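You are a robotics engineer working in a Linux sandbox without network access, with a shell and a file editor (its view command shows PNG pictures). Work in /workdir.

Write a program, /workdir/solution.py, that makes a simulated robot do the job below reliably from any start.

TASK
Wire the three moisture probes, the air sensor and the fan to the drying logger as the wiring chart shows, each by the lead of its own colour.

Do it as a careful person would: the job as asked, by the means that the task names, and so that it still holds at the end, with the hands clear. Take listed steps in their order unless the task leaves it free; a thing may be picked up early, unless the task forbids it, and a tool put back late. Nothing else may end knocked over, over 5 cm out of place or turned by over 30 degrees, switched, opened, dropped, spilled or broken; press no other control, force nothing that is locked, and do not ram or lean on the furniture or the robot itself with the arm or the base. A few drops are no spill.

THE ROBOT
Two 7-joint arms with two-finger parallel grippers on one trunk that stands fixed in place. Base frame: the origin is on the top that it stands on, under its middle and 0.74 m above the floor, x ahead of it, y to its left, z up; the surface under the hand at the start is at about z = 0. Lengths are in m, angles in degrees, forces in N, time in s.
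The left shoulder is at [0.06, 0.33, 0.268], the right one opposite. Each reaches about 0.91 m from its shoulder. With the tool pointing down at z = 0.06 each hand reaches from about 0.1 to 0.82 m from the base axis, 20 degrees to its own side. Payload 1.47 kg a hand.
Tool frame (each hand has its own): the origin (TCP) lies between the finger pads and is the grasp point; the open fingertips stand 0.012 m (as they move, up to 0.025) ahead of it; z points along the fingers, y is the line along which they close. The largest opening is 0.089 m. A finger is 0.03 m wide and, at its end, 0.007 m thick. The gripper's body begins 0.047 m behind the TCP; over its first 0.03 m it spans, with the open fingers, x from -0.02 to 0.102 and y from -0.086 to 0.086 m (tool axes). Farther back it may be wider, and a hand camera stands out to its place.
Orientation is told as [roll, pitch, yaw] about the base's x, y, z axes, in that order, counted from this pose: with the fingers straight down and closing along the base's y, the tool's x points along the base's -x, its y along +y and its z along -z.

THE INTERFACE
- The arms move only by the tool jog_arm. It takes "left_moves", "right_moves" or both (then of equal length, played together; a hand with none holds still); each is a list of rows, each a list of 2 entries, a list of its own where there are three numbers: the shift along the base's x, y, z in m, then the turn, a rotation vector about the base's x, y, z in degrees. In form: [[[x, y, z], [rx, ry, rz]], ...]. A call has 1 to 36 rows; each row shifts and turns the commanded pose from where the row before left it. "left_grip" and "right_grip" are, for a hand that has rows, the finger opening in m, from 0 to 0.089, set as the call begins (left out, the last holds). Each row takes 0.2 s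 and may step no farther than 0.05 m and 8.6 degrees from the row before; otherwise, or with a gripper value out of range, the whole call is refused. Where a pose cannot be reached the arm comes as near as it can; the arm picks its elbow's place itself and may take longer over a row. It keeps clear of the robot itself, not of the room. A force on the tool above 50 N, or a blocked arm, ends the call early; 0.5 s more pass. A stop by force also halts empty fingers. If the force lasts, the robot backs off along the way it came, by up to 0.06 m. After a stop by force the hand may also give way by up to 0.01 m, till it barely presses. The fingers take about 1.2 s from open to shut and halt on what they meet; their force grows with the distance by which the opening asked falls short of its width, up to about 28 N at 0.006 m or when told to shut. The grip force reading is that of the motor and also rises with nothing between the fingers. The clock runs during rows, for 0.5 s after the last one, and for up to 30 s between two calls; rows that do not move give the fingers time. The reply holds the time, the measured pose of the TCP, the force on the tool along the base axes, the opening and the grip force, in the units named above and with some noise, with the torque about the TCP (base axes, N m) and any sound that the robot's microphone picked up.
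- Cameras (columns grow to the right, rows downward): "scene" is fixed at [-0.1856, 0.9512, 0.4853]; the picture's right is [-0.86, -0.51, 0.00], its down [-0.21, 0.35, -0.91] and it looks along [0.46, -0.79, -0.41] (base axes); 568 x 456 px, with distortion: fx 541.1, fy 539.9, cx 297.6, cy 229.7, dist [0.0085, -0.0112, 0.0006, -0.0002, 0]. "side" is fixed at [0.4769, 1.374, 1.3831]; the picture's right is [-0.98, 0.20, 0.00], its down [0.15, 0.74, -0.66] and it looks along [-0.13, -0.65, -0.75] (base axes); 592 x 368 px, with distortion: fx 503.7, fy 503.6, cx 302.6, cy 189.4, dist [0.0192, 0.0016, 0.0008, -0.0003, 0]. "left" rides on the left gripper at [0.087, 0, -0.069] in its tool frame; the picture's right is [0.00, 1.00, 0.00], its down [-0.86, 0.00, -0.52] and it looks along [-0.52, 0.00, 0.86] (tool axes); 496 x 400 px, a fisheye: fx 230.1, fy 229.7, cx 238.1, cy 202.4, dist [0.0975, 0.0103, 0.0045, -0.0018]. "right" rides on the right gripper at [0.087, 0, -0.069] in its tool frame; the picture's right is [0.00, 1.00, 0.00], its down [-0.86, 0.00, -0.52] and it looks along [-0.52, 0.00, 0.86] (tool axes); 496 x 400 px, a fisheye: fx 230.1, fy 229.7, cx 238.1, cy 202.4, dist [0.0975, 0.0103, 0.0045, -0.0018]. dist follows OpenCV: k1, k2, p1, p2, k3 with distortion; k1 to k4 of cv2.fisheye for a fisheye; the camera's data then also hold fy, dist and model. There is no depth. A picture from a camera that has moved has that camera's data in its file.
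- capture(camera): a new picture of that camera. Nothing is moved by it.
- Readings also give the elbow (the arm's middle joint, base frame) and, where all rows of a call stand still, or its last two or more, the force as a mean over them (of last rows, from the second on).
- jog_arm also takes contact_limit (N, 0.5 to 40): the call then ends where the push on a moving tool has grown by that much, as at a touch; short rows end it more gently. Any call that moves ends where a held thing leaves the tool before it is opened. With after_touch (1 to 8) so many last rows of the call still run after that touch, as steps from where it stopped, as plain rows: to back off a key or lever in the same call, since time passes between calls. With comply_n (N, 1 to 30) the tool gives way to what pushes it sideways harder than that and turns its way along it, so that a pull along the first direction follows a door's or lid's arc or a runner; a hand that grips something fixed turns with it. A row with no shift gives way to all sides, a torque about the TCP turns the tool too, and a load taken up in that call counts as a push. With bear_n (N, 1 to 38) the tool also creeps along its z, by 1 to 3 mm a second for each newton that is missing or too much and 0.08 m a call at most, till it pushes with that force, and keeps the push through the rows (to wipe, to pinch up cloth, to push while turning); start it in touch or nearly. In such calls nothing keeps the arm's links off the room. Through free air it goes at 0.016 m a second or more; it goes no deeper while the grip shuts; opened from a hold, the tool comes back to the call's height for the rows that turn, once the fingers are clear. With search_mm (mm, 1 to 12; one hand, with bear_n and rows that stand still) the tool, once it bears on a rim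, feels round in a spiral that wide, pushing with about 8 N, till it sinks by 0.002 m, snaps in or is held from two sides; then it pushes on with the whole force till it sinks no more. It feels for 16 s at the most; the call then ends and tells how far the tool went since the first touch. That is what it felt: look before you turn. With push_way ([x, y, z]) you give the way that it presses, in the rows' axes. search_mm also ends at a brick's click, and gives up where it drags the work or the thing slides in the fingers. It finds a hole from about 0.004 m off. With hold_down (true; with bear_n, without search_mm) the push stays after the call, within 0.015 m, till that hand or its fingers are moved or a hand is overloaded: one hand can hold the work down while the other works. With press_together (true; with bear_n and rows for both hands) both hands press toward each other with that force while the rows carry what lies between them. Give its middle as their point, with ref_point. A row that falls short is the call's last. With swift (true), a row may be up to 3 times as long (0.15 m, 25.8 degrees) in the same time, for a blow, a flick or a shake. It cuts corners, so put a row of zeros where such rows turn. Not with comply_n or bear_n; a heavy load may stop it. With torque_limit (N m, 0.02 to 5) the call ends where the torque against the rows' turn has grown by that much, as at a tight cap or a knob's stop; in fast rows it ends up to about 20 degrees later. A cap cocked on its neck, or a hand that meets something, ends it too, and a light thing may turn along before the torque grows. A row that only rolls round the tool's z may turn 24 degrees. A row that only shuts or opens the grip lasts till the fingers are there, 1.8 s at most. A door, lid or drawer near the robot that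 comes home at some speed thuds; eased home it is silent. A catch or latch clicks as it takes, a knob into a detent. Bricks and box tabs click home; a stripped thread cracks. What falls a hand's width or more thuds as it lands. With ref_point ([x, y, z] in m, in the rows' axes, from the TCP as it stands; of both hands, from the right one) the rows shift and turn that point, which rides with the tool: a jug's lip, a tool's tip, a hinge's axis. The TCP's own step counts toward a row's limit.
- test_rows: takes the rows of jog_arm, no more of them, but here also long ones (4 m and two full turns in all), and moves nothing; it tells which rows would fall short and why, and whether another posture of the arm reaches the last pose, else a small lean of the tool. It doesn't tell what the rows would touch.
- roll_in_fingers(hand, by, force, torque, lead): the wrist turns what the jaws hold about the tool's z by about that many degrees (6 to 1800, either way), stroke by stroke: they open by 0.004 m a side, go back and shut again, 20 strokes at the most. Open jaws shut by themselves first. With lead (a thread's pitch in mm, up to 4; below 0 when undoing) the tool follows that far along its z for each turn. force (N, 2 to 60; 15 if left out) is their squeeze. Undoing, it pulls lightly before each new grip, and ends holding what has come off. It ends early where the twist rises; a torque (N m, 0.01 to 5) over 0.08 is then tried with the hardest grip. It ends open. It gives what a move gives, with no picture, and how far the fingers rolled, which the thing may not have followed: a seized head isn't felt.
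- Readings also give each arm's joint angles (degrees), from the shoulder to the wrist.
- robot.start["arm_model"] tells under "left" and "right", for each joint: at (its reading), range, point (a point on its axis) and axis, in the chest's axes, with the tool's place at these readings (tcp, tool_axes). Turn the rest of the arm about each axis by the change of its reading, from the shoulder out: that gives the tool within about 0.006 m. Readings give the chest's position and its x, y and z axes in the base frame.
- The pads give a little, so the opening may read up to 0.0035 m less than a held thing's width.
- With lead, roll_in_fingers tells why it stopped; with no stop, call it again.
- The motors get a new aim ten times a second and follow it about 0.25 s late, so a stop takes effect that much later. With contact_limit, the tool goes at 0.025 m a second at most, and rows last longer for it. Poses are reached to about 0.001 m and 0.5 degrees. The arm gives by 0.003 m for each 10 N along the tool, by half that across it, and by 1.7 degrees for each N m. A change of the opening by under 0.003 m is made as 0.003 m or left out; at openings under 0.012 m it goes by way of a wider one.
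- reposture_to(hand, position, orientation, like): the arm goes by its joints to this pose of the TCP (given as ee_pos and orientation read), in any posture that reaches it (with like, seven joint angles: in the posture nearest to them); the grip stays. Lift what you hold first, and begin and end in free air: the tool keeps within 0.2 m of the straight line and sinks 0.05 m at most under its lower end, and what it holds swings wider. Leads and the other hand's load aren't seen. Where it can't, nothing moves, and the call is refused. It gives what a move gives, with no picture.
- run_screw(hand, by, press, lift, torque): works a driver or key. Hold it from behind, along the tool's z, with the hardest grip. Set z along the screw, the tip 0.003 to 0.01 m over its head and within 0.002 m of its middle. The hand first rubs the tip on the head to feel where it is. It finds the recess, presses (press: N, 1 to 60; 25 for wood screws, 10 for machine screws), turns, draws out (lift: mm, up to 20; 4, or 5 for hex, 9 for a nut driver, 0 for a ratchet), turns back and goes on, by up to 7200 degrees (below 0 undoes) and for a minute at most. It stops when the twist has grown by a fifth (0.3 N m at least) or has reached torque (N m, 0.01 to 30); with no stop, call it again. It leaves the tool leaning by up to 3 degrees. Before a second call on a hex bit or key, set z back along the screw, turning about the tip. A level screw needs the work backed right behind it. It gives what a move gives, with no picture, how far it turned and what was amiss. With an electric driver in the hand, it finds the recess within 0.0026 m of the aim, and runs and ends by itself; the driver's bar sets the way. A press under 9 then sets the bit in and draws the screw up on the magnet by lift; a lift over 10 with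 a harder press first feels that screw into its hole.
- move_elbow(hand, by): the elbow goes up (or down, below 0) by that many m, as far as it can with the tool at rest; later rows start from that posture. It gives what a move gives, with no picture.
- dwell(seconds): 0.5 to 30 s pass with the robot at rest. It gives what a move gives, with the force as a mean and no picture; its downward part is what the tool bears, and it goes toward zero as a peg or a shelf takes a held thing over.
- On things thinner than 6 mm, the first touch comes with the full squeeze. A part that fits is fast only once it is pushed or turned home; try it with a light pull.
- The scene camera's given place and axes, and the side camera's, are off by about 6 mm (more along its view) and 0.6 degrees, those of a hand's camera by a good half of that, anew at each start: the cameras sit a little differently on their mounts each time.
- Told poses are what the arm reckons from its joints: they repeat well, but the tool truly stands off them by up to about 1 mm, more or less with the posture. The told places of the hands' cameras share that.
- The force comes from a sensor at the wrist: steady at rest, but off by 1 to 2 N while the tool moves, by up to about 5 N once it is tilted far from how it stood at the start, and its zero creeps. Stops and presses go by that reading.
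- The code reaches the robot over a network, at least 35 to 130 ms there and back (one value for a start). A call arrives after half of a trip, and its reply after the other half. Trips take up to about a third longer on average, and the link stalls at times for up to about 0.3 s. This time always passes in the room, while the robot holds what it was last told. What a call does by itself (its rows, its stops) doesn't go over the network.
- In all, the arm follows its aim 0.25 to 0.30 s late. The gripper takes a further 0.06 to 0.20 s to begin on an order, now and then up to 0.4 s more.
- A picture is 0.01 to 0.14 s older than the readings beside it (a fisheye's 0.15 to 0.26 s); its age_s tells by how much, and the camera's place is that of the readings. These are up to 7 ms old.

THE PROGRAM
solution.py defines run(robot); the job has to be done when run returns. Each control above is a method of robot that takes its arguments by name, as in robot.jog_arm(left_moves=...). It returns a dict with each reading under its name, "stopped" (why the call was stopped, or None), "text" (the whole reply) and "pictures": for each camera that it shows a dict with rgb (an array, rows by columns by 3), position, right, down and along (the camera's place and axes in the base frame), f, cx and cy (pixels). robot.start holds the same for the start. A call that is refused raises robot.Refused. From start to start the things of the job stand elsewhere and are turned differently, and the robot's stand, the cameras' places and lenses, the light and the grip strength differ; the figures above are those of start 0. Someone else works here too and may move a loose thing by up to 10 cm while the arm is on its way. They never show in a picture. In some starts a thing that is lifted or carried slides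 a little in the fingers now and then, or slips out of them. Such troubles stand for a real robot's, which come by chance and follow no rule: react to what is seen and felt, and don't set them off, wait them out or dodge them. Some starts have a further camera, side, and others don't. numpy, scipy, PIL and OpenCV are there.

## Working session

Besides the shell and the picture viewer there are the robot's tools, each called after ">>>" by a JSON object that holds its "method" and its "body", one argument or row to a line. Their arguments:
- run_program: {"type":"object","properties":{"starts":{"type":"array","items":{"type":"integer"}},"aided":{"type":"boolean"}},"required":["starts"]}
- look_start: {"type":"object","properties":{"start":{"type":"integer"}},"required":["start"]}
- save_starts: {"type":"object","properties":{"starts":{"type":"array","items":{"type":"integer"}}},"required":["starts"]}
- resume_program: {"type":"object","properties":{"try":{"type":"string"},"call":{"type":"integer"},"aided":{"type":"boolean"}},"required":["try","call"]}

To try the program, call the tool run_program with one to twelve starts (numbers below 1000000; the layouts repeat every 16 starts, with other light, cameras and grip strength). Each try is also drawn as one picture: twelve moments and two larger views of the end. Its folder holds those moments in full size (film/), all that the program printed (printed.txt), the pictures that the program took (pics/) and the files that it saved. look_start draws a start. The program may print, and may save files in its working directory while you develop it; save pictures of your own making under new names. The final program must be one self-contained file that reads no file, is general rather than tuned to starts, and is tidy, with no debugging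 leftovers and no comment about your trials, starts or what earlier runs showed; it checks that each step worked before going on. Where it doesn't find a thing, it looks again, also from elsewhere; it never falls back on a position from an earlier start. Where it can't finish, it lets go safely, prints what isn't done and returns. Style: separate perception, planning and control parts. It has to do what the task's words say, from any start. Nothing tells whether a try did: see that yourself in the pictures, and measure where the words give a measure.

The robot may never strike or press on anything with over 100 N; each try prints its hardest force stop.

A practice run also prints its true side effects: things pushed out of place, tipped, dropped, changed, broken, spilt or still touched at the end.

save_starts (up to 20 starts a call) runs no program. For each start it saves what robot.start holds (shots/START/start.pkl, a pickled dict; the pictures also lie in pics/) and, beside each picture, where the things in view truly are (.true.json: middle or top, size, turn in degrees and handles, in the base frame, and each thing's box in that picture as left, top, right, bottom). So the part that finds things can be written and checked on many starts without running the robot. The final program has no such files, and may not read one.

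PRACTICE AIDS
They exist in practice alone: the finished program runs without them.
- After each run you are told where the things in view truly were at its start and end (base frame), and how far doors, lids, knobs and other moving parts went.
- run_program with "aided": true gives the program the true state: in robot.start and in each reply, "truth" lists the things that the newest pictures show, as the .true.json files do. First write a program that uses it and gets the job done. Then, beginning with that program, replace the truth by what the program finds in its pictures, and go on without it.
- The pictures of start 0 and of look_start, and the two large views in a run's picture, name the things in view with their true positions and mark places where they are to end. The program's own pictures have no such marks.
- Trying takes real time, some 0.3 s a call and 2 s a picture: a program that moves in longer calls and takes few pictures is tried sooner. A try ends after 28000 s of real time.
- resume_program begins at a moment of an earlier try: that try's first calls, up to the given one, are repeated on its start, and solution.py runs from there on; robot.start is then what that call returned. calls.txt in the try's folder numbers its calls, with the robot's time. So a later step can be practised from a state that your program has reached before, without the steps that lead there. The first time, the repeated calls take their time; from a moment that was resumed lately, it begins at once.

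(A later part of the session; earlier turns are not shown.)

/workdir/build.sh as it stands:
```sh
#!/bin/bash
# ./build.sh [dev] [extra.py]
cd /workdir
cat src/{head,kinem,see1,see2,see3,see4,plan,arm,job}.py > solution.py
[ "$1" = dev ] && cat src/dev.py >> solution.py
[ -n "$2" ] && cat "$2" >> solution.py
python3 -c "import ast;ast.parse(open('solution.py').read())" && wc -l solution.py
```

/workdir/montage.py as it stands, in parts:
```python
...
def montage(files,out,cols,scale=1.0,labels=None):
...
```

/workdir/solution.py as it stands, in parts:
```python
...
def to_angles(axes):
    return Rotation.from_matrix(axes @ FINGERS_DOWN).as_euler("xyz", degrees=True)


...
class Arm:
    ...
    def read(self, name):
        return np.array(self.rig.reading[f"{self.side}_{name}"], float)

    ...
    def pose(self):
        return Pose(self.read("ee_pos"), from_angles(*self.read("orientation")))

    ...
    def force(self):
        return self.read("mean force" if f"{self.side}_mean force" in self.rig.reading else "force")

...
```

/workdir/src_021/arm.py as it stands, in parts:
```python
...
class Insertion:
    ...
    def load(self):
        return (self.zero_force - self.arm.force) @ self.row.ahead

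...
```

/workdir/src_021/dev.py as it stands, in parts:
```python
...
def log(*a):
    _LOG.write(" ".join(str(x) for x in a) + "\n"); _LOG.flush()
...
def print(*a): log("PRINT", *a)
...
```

>>> {"method": "run_program", "body": {
  "starts": [1008,1009,1010,1011,1012,1013,1014,1015,1016,1017,1018,1019]
}}

```text
start 1008: the program ran to its end; ended at 2473 s after 1255 calls; force stops 0; side effects: none; picture: runs/033_start1008/film.png
truly, at the start (base frame, m): blue lead middle [0.164, 0.521, 0.003]; blue plug middle [0.256, 0.596, 0.007], turned -83.0 degrees; blue plug middle [0.271, 0.471, 0.007], turned -83.0 degrees; white lead middle [0.226, 0.359, 0.003]; white plug middle [0.319, 0.432, 0.007], turned -84.0 degrees; white plug middle [0.332, 0.307, 0.007], turned -84.0 degrees; red lead middle [0.214, 0.202, 0.003]; red plug middle [0.316, 0.263, 0.007], turned -91.0 degrees; red plug middle [0.312, 0.137, 0.007], turned -91.0 degrees; black lead middle [0.147, 0.05, 0.003]; black plug middle [0.235, 0.115, 0.007], turned -89.0 degrees; black plug middle [0.238, -0.011, 0.007], turned -89.0 degrees; yellow lead middle [0.352, -0.121, 0.003]; yellow plug middle [0.474, -0.076, 0.007], turned -108.0 degrees; yellow plug middle [0.436, -0.196, 0.007], turned -108.0 degrees; wiring chart middle [0.67, 0.048, 0.169], turned -88.0 degrees
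truly, at the end (base frame, m): blue lead middle [0.291, 0.35, 0.036]; blue plug middle [0.395, 0.485, 0.045], turned -90.0 degrees; blue plug middle [0.395, 0.288, 0.045], turned 90.0 degrees; white lead middle [0.291, 0.07, 0.02]; white plug middle [0.395, 0.156, 0.045], turned -90.0 degrees; white plug middle [0.395, 0.0, 0.045], turned -90.0 degrees; red lead middle [0.281, 0.411, 0.038]; red plug middle [0.395, 0.244, 0.045], turned -90.0 degrees; red plug middle [0.395, 0.58, 0.045], turned -90.0 degrees; black lead middle [0.294, -0.005, 0.014]; black plug middle [0.385, 0.112, 0.045], turned -90.0 degrees; black plug middle [0.385, -0.12, 0.045], turned -90.0 degrees; yellow lead middle [0.318, 0.346, 0.018]; yellow plug middle [0.395, 0.2, 0.045], turned -90.0 degrees; yellow plug middle [0.395, 0.39, 0.045], turned -90.0 degrees
Trying again: the right fingers closed to 0.0 mm.
Trying again: the yellow plug is not held squarely.
Trying again: something lies under the fingers at the white plug.
All five leads are plugged in as the chart shows.

start 1009: the program ran to its end; ended at 2165 s after 1089 calls; force stops 0; side effects: none; picture: runs/033_start1009/film.png
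truly, at the start (base frame, m): blue lead middle [0.256, 0.405, 0.003]; blue plug middle [0.365, 0.45, 0.007], turned -100.0 degrees; blue plug middle [0.344, 0.326, 0.007], turned -100.0 degrees; white lead middle [0.187, 0.192, 0.003]; white plug middle [0.296, 0.237, 0.007], turned -100.0 degrees; white plug middle [0.275, 0.113, 0.007], turned -100.0 degrees; red lead middle [0.252, -0.053, 0.004]; red plug middle [0.35, -0.028, 0.007], turned -96.0 degrees; red plug middle [0.337, -0.154, 0.007], turned -96.0 degrees; black lead middle [0.197, -0.14, 0.003]; black plug middle [0.3, -0.103, 0.007], turned -105.0 degrees; black plug middle [0.267, -0.225, 0.007], turned -105.0 degrees; yellow lead middle [0.231, -0.345, 0.003]; yellow plug middle [0.337, -0.292, 0.007], turned -96.0 degrees; yellow plug middle [0.324, -0.418, 0.007], turned -96.0 degrees; wiring chart middle [0.647, -0.098, 0.169], turned -89.0 degrees
truly, at the end (base frame, m): blue lead middle [0.293, 0.202, 0.022]; blue plug middle [0.395, 0.088, 0.045], turned 90.0 degrees; blue plug middle [0.395, 0.285, 0.045], turned -90.0 degrees; white lead middle [0.293, -0.139, 0.022]; white plug middle [0.395, -0.2, 0.045], turned -90.0 degrees; white plug middle [0.395, -0.044, 0.045], turned -90.0 degrees; red lead middle [0.285, 0.214, 0.023]; red plug middle [0.395, 0.044, 0.045], turned -90.0 degrees; red plug middle [0.395, 0.38, 0.045], turned -90.0 degrees; black lead middle [0.294, -0.205, 0.015]; black plug middle [0.385, -0.088, 0.045], turned -90.0 degrees; black plug middle [0.385, -0.32, 0.045], turned -90.0 degrees; yellow lead middle [0.287, 0.114, 0.031]; yellow plug middle [0.395, 0.0, 0.045], turned -90.0 degrees; yellow plug middle [0.395, 0.19, 0.045], turned -90.0 degrees
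All five leads are plugged in as the chart shows.

start 1010: the program ran to its end; ended at 2309 s after 1207 calls; force stops 0; side effects: none; picture: runs/033_start1010/film.png
truly, at the start (base frame, m): blue lead middle [0.164, 0.027, 0.003]; blue plug middle [0.256, 0.102, 0.007], turned -83.0 degrees; blue plug middle [0.271, -0.023, 0.007], turned -83.0 degrees; white lead middle [0.187, -0.145, 0.003]; white plug middle [0.284, -0.077, 0.007], turned -87.0 degrees; white plug middle [0.291, -0.202, 0.007], turned -87.0 degrees; red lead middle [0.208, -0.303, 0.003]; red plug middle [0.306, -0.236, 0.007], turned -88.0 degrees; red plug middle [0.31, -0.362, 0.007], turned -88.0 degrees; black lead middle [0.213, -0.511, 0.005]; black plug middle [0.278, -0.424, 0.007], turned -71.0 degrees; black plug middle [0.32, -0.543, 0.008], turned -73.0 degrees; yellow lead middle [0.219, -0.609, 0.003]; yellow plug middle [0.337, -0.609, 0.007], turned -124.0 degrees; yellow plug middle [0.27, -0.717, 0.007], turned -123.0 degrees
truly, at the end (base frame, m): blue lead middle [0.297, -0.116, 0.014]; blue plug middle [0.395, -0.015, 0.045], turned -90.0 degrees; blue plug middle [0.395, -0.212, 0.045], turned -90.0 degrees; white lead middle [0.288, -0.414, 0.022]; white plug middle [0.395, -0.5, 0.045], turned 90.0 degrees; white plug middle [0.395, -0.344, 0.045], turned -90.0 degrees; red lead middle [0.278, -0.092, 0.022]; red plug middle [0.395, 0.08, 0.045], turned -90.0 degrees; red plug middle [0.395, -0.256, 0.045], turned -90.0 degrees; black lead middle [0.291, -0.508, 0.021]; black plug middle [0.385, -0.62, 0.045], turned 90.0 degrees; black plug middle [0.385, -0.388, 0.045], turned -90.0 degrees; yellow lead middle [0.305, -0.167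, 0.024]; yellow plug middle [0.395, -0.11, 0.045], turned 90.0 degrees; yellow plug middle [0.395, -0.3, 0.045], turned -90.0 degrees
A view is left out: reposture_to was refused: it found no way there; nothing moved.
Trying again: the right arm fell short.
All five leads are plugged in as the chart shows.

start 1011: the program ran to its end; ended at 2223 s after 1113 calls; force stops 0; side effects: none; picture: runs/033_start1011/film.png
truly, at the start (base frame, m): blue lead middle [0.21, 0.203, 0.003]; blue plug middle [0.284, 0.295, 0.007], turned -71.0 degrees; blue plug middle [0.326, 0.176, 0.007], turned -71.0 degrees; white lead middle [0.251, 0.058, 0.003]; white plug middle [0.349, 0.124, 0.007], turned -88.0 degrees; white plug middle [0.353, -0.002, 0.007], turned -88.0 degrees; red lead middle [0.189, -0.093, 0.003]; red plug middle [0.294, -0.039, 0.007], turned -95.0 degrees; red plug middle [0.283, -0.165, 0.007], turned -95.0 degrees; black lead middle [0.244, -0.211, 0.004]; black plug middle [0.352, -0.12, 0.007], turned -120.0 degrees; black plug middle [0.28, -0.3, 0.007], turned -161.0 degrees; yellow lead middle [0.165, -0.469, 0.003]; yellow plug middle [0.265, -0.406, 0.007], turned -90.0 degrees; yellow plug middle [0.265, -0.532, 0.007], turned -90.0 degrees; wiring chart middle [0.619, -0.296, 0.169], turned -99.0 degrees
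truly, at the end (base frame, m): blue lead middle [0.286, 0.088, 0.021]; blue plug middle [0.395, -0.012, 0.045], turned 90.0 degrees; blue plug middle [0.395, 0.185, 0.045], turned -90.0 degrees; white lead middle [0.293, -0.238, 0.031]; white plug middle [0.395, -0.3, 0.045], turned -90.0 degrees; white plug middle [0.395, -0.144, 0.045], turned -90.0 degrees; red lead middle [0.297, 0.082, 0.032]; red plug middle [0.395, 0.28, 0.045], turned -90.0 degrees; red plug middle [0.395, -0.056, 0.045], turned 90.0 degrees; black lead middle [0.327, -0.275, 0.027]; black plug middle [0.385, -0.188, 0.045], turned -90.0 degrees; black plug middle [0.385, -0.42, 0.045], turned 90.0 degrees; yellow lead middle [0.269, 0.019, 0.052]; yellow plug middle [0.395, 0.09, 0.045], turned -90.0 degrees; yellow plug middle [0.395, -0.1, 0.045], turned 90.0 degrees
All five leads are plugged in as the chart shows.

start 1012: the program ran to its end; ended at 2054 s after 1009 calls; force stops 0; side effects: none; picture: runs/033_start1012/film.png
truly, at the start (base frame, m): blue lead middle [0.262, 0.417, 0.003]; blue plug middle [0.377, 0.445, 0.007], turned -108.0 degrees; blue plug middle [0.338, 0.326, 0.007], turned -108.0 degrees; white lead middle [0.189, 0.172, 0.003]; white plug middle [0.291, 0.231, 0.007], turned -92.0 degrees; white plug middle [0.287, 0.105, 0.007], turned -92.0 degrees; red lead middle [0.232, 0.016, 0.003]; red plug middle [0.335, 0.066, 0.007], turned -96.0 degrees; red plug middle [0.328, -0.057, 0.007], turned -98.0 degrees; black lead middle [0.228, -0.042, 0.003]; black plug middle [0.319, 0.021, 0.007], turned -88.0 degrees; black plug middle [0.316, -0.104, 0.007], turned -91.0 degrees; yellow lead middle [0.206, -0.19, 0.003];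 yellow plug middle [0.324, -0.181, 0.007], turned -118.0 degrees; yellow plug middle [0.265, -0.292, 0.007], turned -118.0 degrees; wiring chart middle [0.621, -0.082, 0.169], turned -106.0 degrees
truly, at the end (base frame, m): blue lead middle [0.289, 0.187, 0.023]; blue plug middle [0.395, 0.285, 0.045], turned -90.0 degrees; blue plug middle [0.395, 0.088, 0.045], turned -90.0 degrees; white lead middle [0.29, -0.119, 0.025]; white plug middle [0.395, -0.044, 0.045], turned -90.0 degrees; white plug middle [0.395, -0.2, 0.045], turned -90.0 degrees; red lead middle [0.294, 0.246, 0.031]; red plug middle [0.395, 0.38, 0.045], turned 90.0 degrees; red plug middle [0.395, 0.044, 0.045], turned -90.0 degrees; black lead middle [0.289, -0.205, 0.021]; black plug middle [0.385, -0.32, 0.045], turned 90.0 degrees; black plug middle [0.385, -0.088, 0.045], turned -90.0 degrees; yellow lead middle [0.286, 0.087, 0.022]; yellow plug middle [0.395, 0.0, 0.045], turned -90.0 degrees; yellow plug middle [0.395, 0.19, 0.045], turned -90.0 degrees
All five leads are plugged in as the chart shows.

start 1013: the program ran to its end; ended at 2249 s after 1209 calls; force stops 0; side effects: none; picture: runs/033_start1013/film.png
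truly, at the start (base frame, m): blue lead middle [0.244, 0.072, 0.003]; blue plug middle [0.327, 0.156, 0.007], turned -77.0 degrees; blue plug middle [0.356, 0.033, 0.007], turned -77.0 degrees; white lead middle [0.223, -0.127, 0.003]; white plug middle [0.319, -0.058, 0.007], turned -86.0 degrees; white plug middle [0.328, -0.183, 0.007], turned -86.0 degrees; red lead middle [0.243, -0.312, 0.003]; red plug middle [0.336, -0.236, 0.007], turned -83.0 degrees; red plug middle [0.349, -0.36, 0.007], turned -83.0 degrees; black lead middle [0.203, -0.448, 0.004]; black plug middle [0.301, -0.408, 0.007], turned -103.0 degrees; black plug middle [0.277, -0.529, 0.007], turned -103.0 degrees; yellow lead middle [0.158, -0.628, 0.003]; yellow plug middle [0.264, -0.576, 0.007], turned -96.0 degrees; yellow plug middle [0.251, -0.701, 0.007], turned -96.0 degrees
truly, at the end (base frame, m): blue lead middle [0.29, -0.144, 0.038]; blue plug middle [0.395, -0.015, 0.045], turned -90.0 degrees; blue plug middle [0.395, -0.212, 0.045], turned 90.0 degrees; white lead middle [0.3, -0.449, 0.029]; white plug middle [0.395, -0.344, 0.045], turned -90.0 degrees; white plug middle [0.395, -0.5, 0.045], turned 90.0 degrees; red lead middle [0.295, -0.078, 0.021]; red plug middle [0.395, -0.256, 0.045], turned -90.0 degrees; red plug middle [0.395, 0.08, 0.045], turned 90.0 degrees; black lead middle [0.292, -0.517, 0.019]; black plug middle [0.385, -0.62, 0.045], turned 90.0 degrees; black plug middle [0.385, -0.388, 0.045], turned -90.0 degrees; yellow lead middle [0.288, -0.188, 0.036]; yellow plug middle [0.395, -0.11, 0.045], turned 90.0 degrees; yellow plug middle [0.395, -0.3, 0.045], turned -90.0 degrees
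Trying again: the right fingers closed to 4.0 mm.
All five leads are plugged in as the chart shows.

start 1014: the program ran to its end; ended at 4633 s after 2343 calls; force stops 0; side effects: none; picture: runs/033_start1014/film.png
truly, at the start (base frame, m): blue lead middle [0.231, 0.387, 0.003]; blue plug middle [0.336, 0.442, 0.007], turned -94.0 degrees; blue plug middle [0.326, 0.316, 0.007], turned -94.0 degrees; white lead middle [0.231, 0.152, 0.003]; white plug middle [0.307, 0.241, 0.007], turned -72.0 degrees; white plug middle [0.345, 0.121, 0.007], turned -72.0 degrees; red lead middle [0.202, 0.012, 0.003]; red plug middle [0.304, 0.074, 0.007], turned -87.0 degrees; red plug middle [0.3, -0.052, 0.007], turned -93.0 degrees; black lead middle [0.274, -0.104, 0.003]; black plug middle [0.337, -0.013, 0.007], turned -70.0 degrees; black plug middle [0.381, -0.131, 0.007], turned -69.0 degrees; yellow lead middle [0.283, -0.288, 0.003]; yellow plug middle [0.397, -0.255, 0.007], turned -106.0 degrees; yellow plug middle [0.361, -0.376, 0.007], turned -106.0 degrees; wiring chart middle [0.655, -0.139, 0.169], turned -93.0 degrees
truly, at the end (base frame, m): blue lead middle [0.305, 0.149, 0.031]; blue plug middle [0.395, 0.285, 0.045], turned -90.0 degrees; blue plug middle [0.395, 0.088, 0.045], turned 90.0 degrees; white lead middle [0.29, -0.111, 0.029]; white plug middle [0.395, -0.2, 0.045], turned -90.0 degrees; white plug middle [0.395, -0.044, 0.045], turned -90.0 degrees; red lead middle [0.294, 0.222, 0.019]; red plug middle [0.395, 0.044, 0.045], turned -90.0 degrees; red plug middle [0.395, 0.38, 0.045], turned 90.0 degrees; black lead middle [0.267, -0.213, 0.025]; black plug middle [0.384, -0.32, 0.046], turned 91.0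 degrees; black plug middle [0.385, -0.088, 0.045], turned 90.0 degrees; yellow lead middle [0.298, 0.122, 0.028]; yellow plug middle [0.395, 0.19, 0.045], turned 90.0 degrees; yellow plug middle [0.395, 0.0, 0.045], turned -90.0 degrees
Trying again: the black plug did not find its socket.
Trying again: the left arm fell short.
All five leads are plugged in as the chart shows.

start 1015: the program ran to its end; ended at 2212 s after 1099 calls; force stops 0; side effects: none; picture: runs/033_start1015/film.png
truly, at the start (base frame, m): blue lead middle [0.114, 0.533, 0.003]; blue plug middle [0.219, 0.588, 0.007], turned -95.0 degrees; blue plug middle [0.209, 0.462, 0.007], turned -95.0 degrees; white lead middle [0.225, 0.393, 0.003]; white plug middle [0.344, 0.436, 0.007], turned -112.0 degrees; white plug middle [0.297, 0.319, 0.007], turned -112.0 degrees; red lead middle [0.216, 0.204, 0.003]; red plug middle [0.321, 0.252, 0.007], turned -92.0 degrees; red plug middle [0.312, 0.136, 0.007], turned -98.0 degrees; black lead middle [0.213, 0.109, 0.003]; black plug middle [0.309, 0.156, 0.007], turned -104.0 degrees; black plug middle [0.299, 0.034, 0.007], turned -95.0 degrees; yellow lead middle [0.255, -0.139, 0.003]; yellow plug middle [0.348, -0.066, 0.007], turned -84.0 degrees; yellow plug middle [0.361, -0.191, 0.007], turned -84.0 degrees; wiring chart middle [0.666, 0.047, 0.169], turned -93.0 degrees
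truly, at the end (base frame, m): blue lead middle [0.303, 0.353, 0.021]; blue plug middle [0.395, 0.485, 0.045], turned -90.0 degrees; blue plug middle [0.395, 0.288, 0.045], turned 90.0 degrees; white lead middle [0.272, 0.066, 0.056]; white plug middle [0.395, 0.0, 0.045], turned 90.0 degrees; white plug middle [0.395, 0.156, 0.045], turned -90.0 degrees; red lead middle [0.29, 0.399, 0.032]; red plug middle [0.395, 0.244, 0.045], turned -90.0 degrees; red plug middle [0.395, 0.58, 0.045], turned -90.0 degrees; black lead middle [0.296, -0.005, 0.015]; black plug middle [0.385, 0.112, 0.045], turned -90.0 degrees; black plug middle [0.385, -0.12, 0.045], turned -90.0 degrees; yellow lead middle [0.288, 0.314, 0.03]; yellow plug middle [0.395, 0.2, 0.045], turned -90.0 degrees; yellow plug middle [0.395, 0.39, 0.045], turned -90.0 degrees
All five leads are plugged in as the chart shows.

start 1016: the program ran to its end; ended at 1886 s after 977 calls; force stops 0; side effects: none; picture: runs/033_start1016/film.png
truly, at the start (base frame, m): blue lead middle [0.244, 0.402, 0.003]; blue plug middle [0.348, 0.457, 0.007], turned -94.0 degrees; blue plug middle [0.339, 0.331, 0.007], turned -94.0 degrees; white lead middle [0.216, 0.168, 0.003]; white plug middle [0.301, 0.25, 0.007], turned -78.0 degrees; white plug middle [0.327, 0.127, 0.007], turned -78.0 degrees; red lead middle [0.236, 0.008, 0.003]; red plug middle [0.331, 0.078, 0.007], turned -86.0 degrees; red plug middle [0.341, -0.048, 0.007], turned -86.0 degrees; black lead middle [0.167, -0.124, 0.003]; black plug middle [0.239, -0.042, 0.007], turned -76.0 degrees; black plug middle [0.269, -0.164, 0.007], turned -76.0 degrees; yellow lead middle [0.224, -0.363, 0.003]; yellow plug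 middle [0.336, -0.322, 0.007], turned -102.0 degrees; yellow plug middle [0.309, -0.446, 0.007], turned -102.0 degrees; wiring chart middle [0.625, -0.117, 0.169], turned -86.0 degrees
truly, at the end (base frame, m): blue lead middle [0.287, 0.177, 0.017]; blue plug middle [0.395, 0.285, 0.045], turned -90.0 degrees; blue plug middle [0.395, 0.088, 0.045], turned -90.0 degrees; white lead middle [0.29, -0.141, 0.039]; white plug middle [0.395, -0.2, 0.045], turned -90.0 degrees; white plug middle [0.395, -0.044, 0.045], turned -90.0 degrees; red lead middle [0.302, 0.23, 0.023]; red plug middle [0.395, 0.044, 0.045], turned -90.0 degrees; red plug middle [0.395, 0.38, 0.045], turned 90.0 degrees; black lead middle [0.289, -0.204, 0.021]; black plug middle [0.385, -0.32, 0.045], turned 90.0 degrees; black plug middle [0.385, -0.088, 0.045], turned -90.0 degrees; yellow lead middle [0.284, 0.091, 0.022]; yellow plug middle [0.395, 0.0, 0.045], turned 90.0 degrees; yellow plug middle [0.395, 0.19, 0.045], turned -90.0 degrees
All five leads are plugged in as the chart shows.

start 1017: the program ran to its end; ended at 2180 s after 1112 calls; force stops 0; side effects: none; picture: runs/033_start1017/film.png
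truly, at the start (base frame, m): blue lead middle [0.136, 0.578, 0.003]; blue plug middle [0.254, 0.584, 0.007], turned -119.0 degrees; blue plug middle [0.193, 0.474, 0.007], turned -119.0 degrees; white lead middle [0.23, 0.369, 0.003]; white plug middle [0.328, 0.435, 0.007], turned -88.0 degrees; white plug middle [0.332, 0.309, 0.007], turned -88.0 degrees; red lead middle [0.219, 0.095, 0.003]; red plug middle [0.318, 0.159, 0.007], turned -90.0 degrees; red plug middle [0.32, 0.032, 0.007], turned -89.0 degrees; black lead middle [0.265, 0.127, 0.004]; black plug middle [0.348, 0.2, 0.007], turned -83.0 degrees; black plug middle [0.362, 0.074, 0.007], turned -84.0 degrees; yellow lead middle [0.138, -0.115, 0.003]; yellow plug middle [0.246, -0.065, 0.007], turned -97.0 degrees; yellow plug middle [0.229, -0.19, 0.007], turned -97.0 degrees; wiring chart middle [0.633, 0.026, 0.169], turned -84.0 degrees
truly, at the end (base frame, m): blue lead middle [0.303, 0.354, 0.02]; blue plug middle [0.395, 0.485, 0.045], turned -90.0 degrees; blue plug middle [0.395, 0.288, 0.045], turned 90.0 degrees; white lead middle [0.278, 0.083, 0.023]; white plug middle [0.395, 0.0, 0.045], turned 90.0 degrees; white plug middle [0.395, 0.156, 0.045], turned -90.0 degrees; red lead middle [0.292, 0.439, 0.03]; red plug middle [0.395, 0.58, 0.045], turned 90.0 degrees; red plug middle [0.395, 0.244, 0.045], turned -90.0 degrees; black lead middle [0.294, -0.005, 0.021]; black plug middle [0.385, -0.12, 0.045], turned 90.0 degrees; black plug middle [0.385, 0.112, 0.045], turned -90.0 degrees; yellow lead middle [0.282, 0.32, 0.035]; yellow plug middle [0.395, 0.2, 0.045], turned -90.0 degrees; yellow plug middle [0.395, 0.39, 0.045], turned -90.0 degrees
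A view is left out: reposture_to was refused: it found no way there; nothing moved.
All five leads are plugged in as the chart shows.

start 1018: the program ran to its end; ended at 2055 s after 1036 calls; force stops 0; side effects: none; picture: runs/033_start1018/film.png
truly, at the start (base frame, m): blue lead middle [0.168, 0.565, 0.003]; blue plug middle [0.279, 0.606, 0.007], turned -102.0 degrees; blue plug middle [0.252, 0.482, 0.007], turned -102.0 degrees; white lead middle [0.22, 0.257, 0.005]; white plug middle [0.305, 0.343, 0.007], turned -76.0 degrees; white plug middle [0.329, 0.219, 0.007], turned -78.0 degrees; red lead middle [0.239, 0.246, 0.003]; red plug middle [0.35, 0.298, 0.007], turned -94.0 degrees; red plug middle [0.324, 0.17, 0.007], turned -97.0 degrees; black lead middle [0.135, 0.078, 0.003]; black plug middle [0.212, 0.156, 0.007], turned -79.0 degrees; black plug middle [0.235, 0.033, 0.007], turned -79.0 degrees; yellow lead middle [0.232, -0.174, 0.003]; yellow plug middle [0.311, -0.085, 0.007], turned -74.0 degrees; yellow plug middle [0.346, -0.206, 0.007], turned -74.0 degrees; wiring chart middle [0.631, 0.055, 0.169], turned -97.0 degrees
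truly, at the end (base frame, m): blue lead middle [0.287, 0.384, 0.019]; blue plug middle [0.395, 0.288, 0.045], turned -90.0 degrees; blue plug middle [0.395, 0.485, 0.045], turned 90.0 degrees; white lead middle [0.271, 0.054, 0.056]; white plug middle [0.395, 0.0, 0.045], turned 90.0 degrees; white plug middle [0.395, 0.156, 0.045], turned -90.0 degrees; red lead middle [0.296, 0.389, 0.033]; red plug middle [0.395, 0.244, 0.045], turned -90.0 degrees; red plug middle [0.395, 0.58, 0.045], turned 90.0 degrees; black lead middle [0.29, -0.005, 0.021]; black plug middle [0.385, -0.12, 0.045], turned 90.0 degrees; black plug middle [0.385, 0.112, 0.045], turned -90.0 degrees; yellow lead middle [0.3, 0.329, 0.03]; yellow plug middle [0.395, 0.39, 0.045], turned 90.0 degrees; yellow plug middle [0.395, 0.2, 0.045], turned -90.0 degrees
A view is left out: reposture_to was refused: it found no way there; nothing moved.
All five leads are plugged in as the chart shows.

start 1019: the program ran to its end; ended at 2414 s after 1179 calls; force stops 0; side effects: none; picture: runs/033_start1019/film.png
truly, at the start (base frame, m): blue lead middle [0.238, 0.228, 0.003]; blue plug middle [0.356, 0.235, 0.007], turned -119.0 degrees; blue plug middle [0.295, 0.125, 0.007], turned -119.0 degrees; white lead middle [0.166, -0.005, 0.003]; white plug middle [0.275, 0.042, 0.007], turned -99.0 degrees; white plug middle [0.256, -0.082, 0.007], turned -99.0 degrees; red lead middle [0.22, -0.191, 0.003]; red plug middle [0.319, -0.126, 0.007], turned -89.0 degrees; red plug middle [0.321, -0.252, 0.007], turned -89.0 degrees; black lead middle [0.229, -0.388, 0.003]; black plug middle [0.312, -0.316, 0.007], turned -84.0 degrees; black plug middle [0.325, -0.442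, 0.007], turned -84.0 degrees; yellow lead middle [0.127, -0.501, 0.003]; yellow plug middle [0.241, -0.476, 0.007], turned -109.0 degrees; yellow plug middle [0.203, -0.589, 0.007], turned -107.0 degrees; wiring chart middle [0.624, -0.368, 0.169], turned -100.0 degrees
truly, at the end (base frame, m): blue lead middle [0.298, -0.048, 0.042]; blue plug middle [0.395, -0.112, 0.045], turned 90.0 degrees; blue plug middle [0.395, 0.085, 0.045], turned -90.0 degrees; white lead middle [0.291, -0.34, 0.037]; white plug middle [0.395, -0.4, 0.045], turned -90.0 degrees; white plug middle [0.395, -0.244, 0.045], turned -90.0 degrees; red lead middle [0.285, 0.004, 0.028]; red plug middle [0.395, -0.156, 0.045], turned 90.0 degrees; red plug middle [0.395, 0.18, 0.045], turned -90.0 degrees; black lead middle [0.291, -0.406, 0.02]; black plug middle [0.385, -0.52, 0.045], turned 90.0 degrees; black plug middle [0.385, -0.288, 0.045], turned -90.0 degrees; yellow lead middle [0.276, -0.113, 0.024]; yellow plug middle [0.395, -0.01, 0.045], turned -90.0 degrees; yellow plug middle [0.395, -0.2, 0.045], turned -90.0 degrees
A view is left out: reposture_to was refused: it found no way there; nothing moved.
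Trying again: the right arm fell short.
Trying again: the right arm fell short.
All five leads are plugged in as the chart shows.
```

View /workdir/runs/033_start1014/film.png

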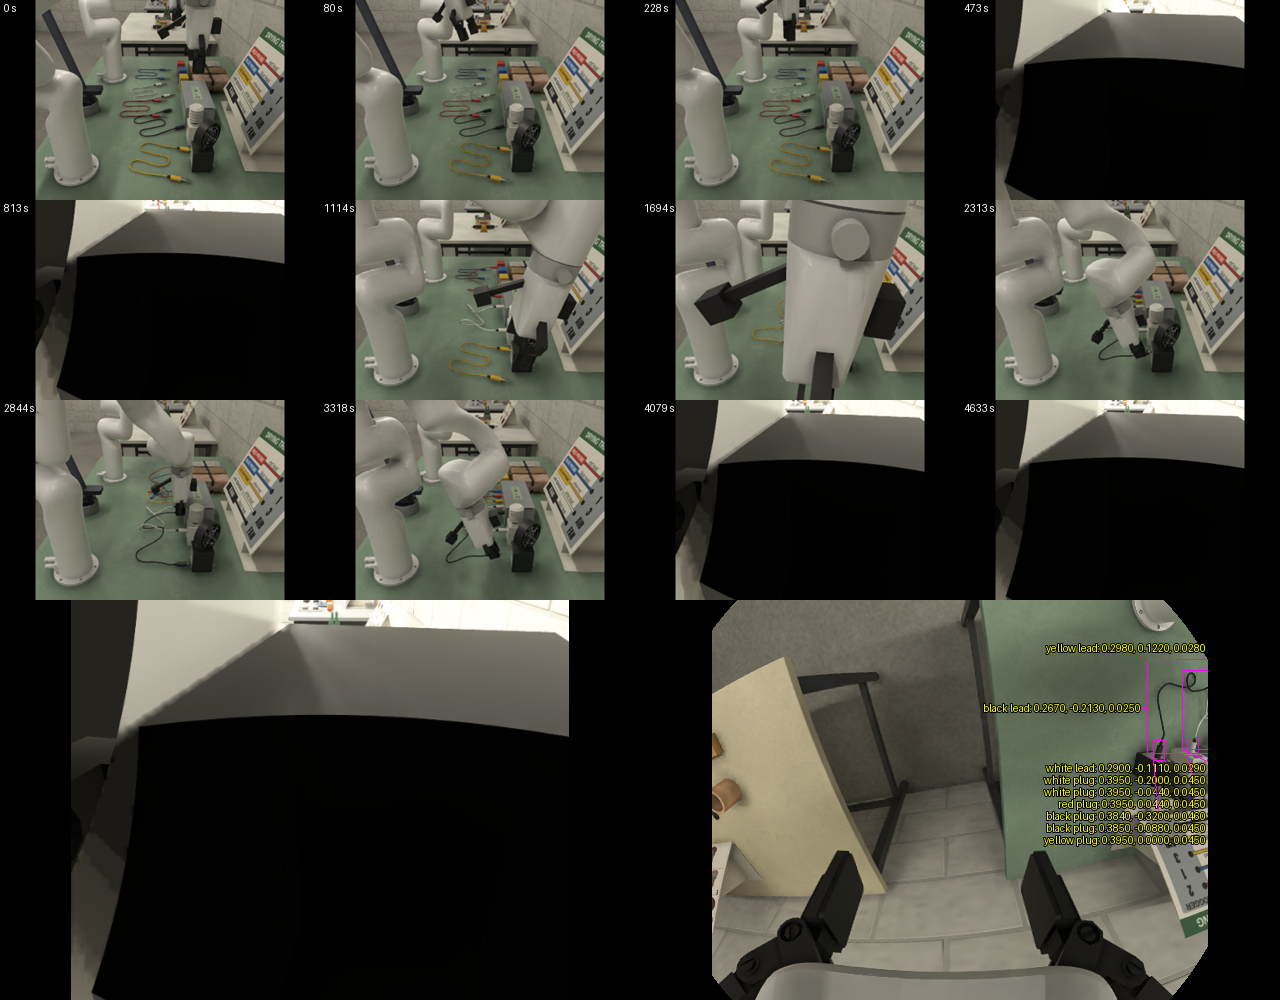

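```bash
cd /workdir; ls runs/033_start1014 runs/033_start1014/film; ls runs/033_start1014/pics | wc -l; ls runs/033_start1014/pics | tail -30; cat runs/033_start1014/printed.txt; cat montage.py; python3 - <<'E'
import json,glob
for f in sorted(glob.glob('runs/033_start1014/pics/*.json')):
    if f.endswith('true.json'): continue
    d=json.load(open(f))
    p=d.get('position')
    if p and p[2]<0.24: print(f.split('/')[-1],[round(x,3) for x in p], end=' | ')
E
```

```text
runs/033_start1014:
calls.txt
film
film.png
pics
printed.txt
solution.py

runs/033_start1014/film:
00_0s.png
01_80s.png
02_228s.png
03_473s.png
04_813s.png
05_1114s.png
06_1694s.png
07_2313s.png
08_2844s.png
09_3318s.png
10_4079s.png
11_4633s.png
394
801_right.json
801_right.png
805_right.json
805_right.png
812_right.json
812_right.png
873_right.json
873_right.png
877_right.json
877_right.png
882_right.json
882_right.png
890_left.json
890_left.png
894_left.json
894_left.png
901_left.json
901_left.png
959_left.json
959_left.png
963_left.json
963_left.png
968_left.json
968_left.png
975_right.json
975_right.png
979_right.json
979_right.png
986_right.json
986_right.png
Trying again: the black plug did not find its socket.
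Trying again: the left arm fell short.
All five leads are plugged in as the chart shows.
import sys,cv2,numpy as np
def montage(files,out,cols,scale=1.0,labels=None):
    ims=[cv2.imread(f) if isinstance(f,str) else f for f in files]
    ims=[cv2.resize(i,None,fx=scale,fy=scale,interpolation=cv2.INTER_CUBIC if scale>1 else cv2.INTER_AREA) for i in ims]
    H=max(i.shape[0] for i in ims);W=max(i.shape[1] for i in ims)
    rows=(len(ims)+cols-1)//cols
    M=np.zeros((rows*H,cols*W,3),np.uint8)
    for k,i in enumerate(ims):
        r,c=divmod(k,cols);M[r*H:r*H+i.shape[0],c*W:c*W+i.shape[1]]=i
        t=labels[k] if labels else (files[k][-30:] if isinstance(files[k],str) else str(k))
        cv2.putText(M,t,(c*W+4,r*H+14),0,0.45,(0,255,255),1)
    cv2.imwrite(out,M)
if __name__=='__main__':
    montage(sys.argv[4:],sys.argv[1],int(sys.argv[2]),float(sys.argv[3]))
063_right.json [0.202, 0.004, 0.175] | 068_right.json [0.203, 0.117, 0.175] | 076_right.json [0.202, -0.239, 0.175] | 082_right.json [0.202, -0.351, 0.176] | 094_left.json [0.203, 0.404, 0.175] | 099_left.json [0.203, 0.322, 0.175] | 103_left.json [0.202, 0.111, 0.175] | 1077_right.json [0.165, -0.232, 0.152] | 108_left.json [0.203, 0.029, 0.175] | 115_left.json [0.202, -0.183, 0.175] | 1166_right.json [0.257, -0.305, 0.152] | 1380_right.json [0.215, -0.264, 0.189] | 1433_right.json [0.205, -0.328, 0.152] | 1564_left.json [0.125, -0.101, 0.19] | 1608_right.json [0.177, -0.102, 0.19] | 1688_right.json [0.191, -0.237, 0.189] | 168_right.json [0.251, -0.046, 0.189] | 1740_right.json [0.179, -0.277, 0.151] | 1827_right.json [0.258, -0.327, 0.167] | 1929_right.json [0.207, -0.284, 0.189] | 2021_right.json [0.119, -0.012, 0.189] | 2097_left.json [0.176, -0.228, 0.156] | 2141_left.json [0.205, -0.236, 0.189] | 2236_right.json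 [0.278, -0.116, 0.152] | 232_left.json [0.251, 0.086, 0.19] | 2351_right.json [0.266, -0.23, 0.151] | 321_right.json [0.143, 0.104, 0.166] | 423_left.json [0.208, 0.045, 0.189] | 532_left.json [0.172, 0.196, 0.189] | 618_left.json [0.235, 0.452, 0.189] | 730_left.json [0.155, 0.481, 0.189] | 812_right.json [0.244, -0.343, 0.166] | 901_left.json [0.181, -0.199, 0.189] | 986_right.json [0.229, -0.451, 0.189] | 
```

```bash
cd /workdir && python3 - <<'E'
import json,glob,re,cv2
from montage import montage
T={int(l.split()[0]):l.split()[1] for l in open('runs/033_start1014/calls.txt')}
fs=[]
for f in glob.glob('runs/033_start1014/pics/*.json'):
    if f.endswith('true.json'): continue
    n=int(f.split('/')[-1].split('_')[0]); d=json.load(open(f)); p=d['position']
    if n>1150 and p[2]>0.24 and abs(p[1]+0.25)<0.06: fs.append((n,f[:-4]+'png',p))
fs.sort(); print([(n,[round(x,2) for x in p]) for n,_,p in fs])
ims=[cv2.imread(f)[30:260,110:400] for _,f,_ in fs]
montage(ims,'tmp/m.png',4,1.3,[str(n) for n,_,_ in fs])
E
```

```text
[(1346, [0.31, -0.25, 0.33]), (1405, [0.31, -0.25, 0.33]), (1488, [0.31, -0.25, 0.33]), (1542, [0.31, -0.25, 0.33]), (1602, [0.31, -0.25, 0.33]), (1660, [0.31, -0.25, 0.33]), (1707, [0.31, -0.25, 0.33]), (1794, [0.31, -0.25, 0.33]), (1847, [0.31, -0.25, 0.33]), (1897, [0.31, -0.25, 0.33]), (1950, [0.31, -0.25, 0.33]), (2015, [0.31, -0.25, 0.33]), (2073, [0.31, -0.25, 0.33]), (2128, [0.31, -0.25, 0.33]), (2180, [0.31, -0.25, 0.33]), (2230, [0.31, -0.25, 0.33]), (2318, [0.31, -0.25, 0.33]), (2399, [0.31, -0.25, 0.33])]
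```

View /workdir/tmp/m.png

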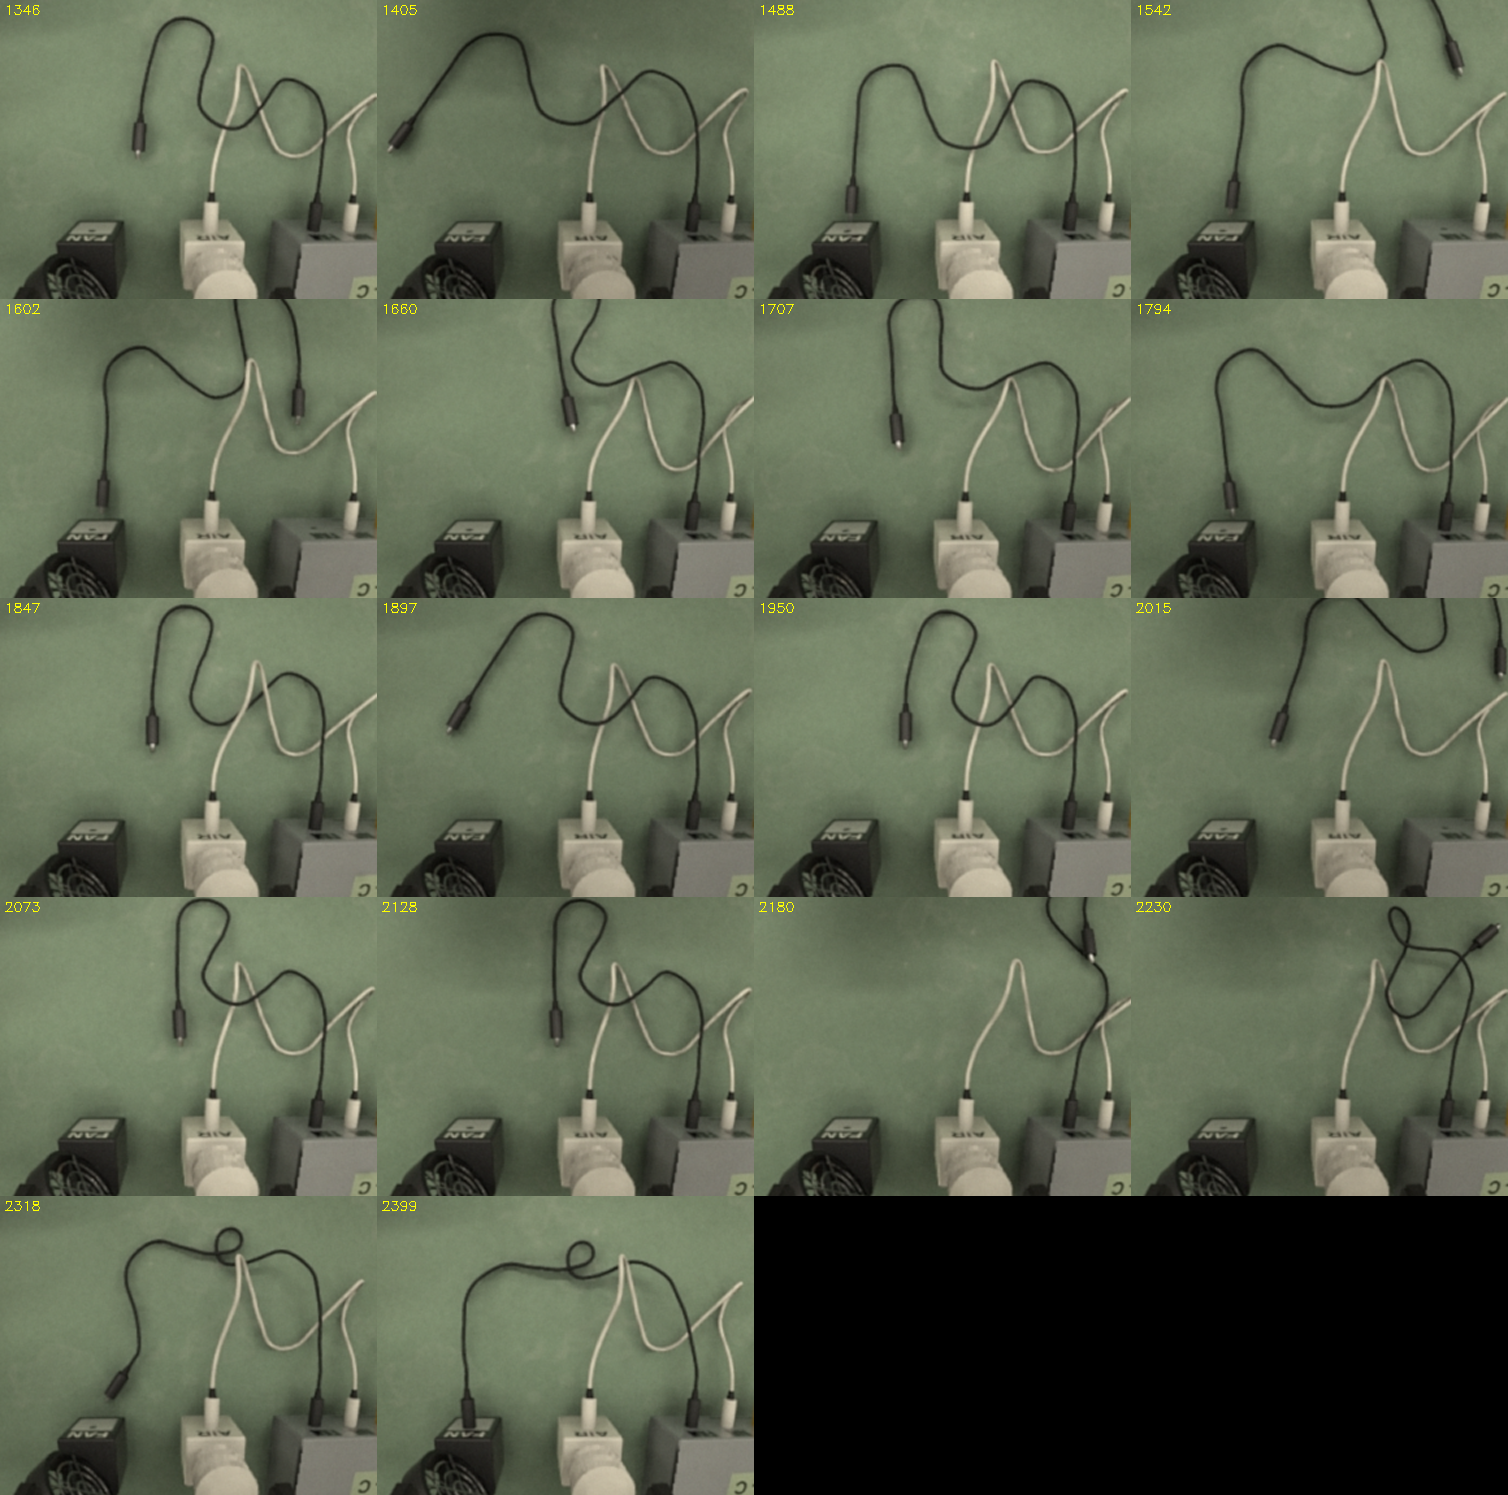

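```bash
cd /workdir && cp solution.py final_021.py && cat > x_aim.py <<'E'
_jog = Arm.jog
def _j(self, *a, **k):
    out = _jog(self, *a, **k); log("AIM", (self.aim.p * 1000).round(1), to_angles(self.aim.R).round(1), "POSE", (self.pose.p * 1000).round(1), to_angles(self.pose.R).round(1), "F", self.force.round(1), "T", self.read("torque"), self.width, self.read("finger_force")); return out
Arm.jog = _j
E
./build.sh dev x_aim.py
```

```text
1670 solution.py
```

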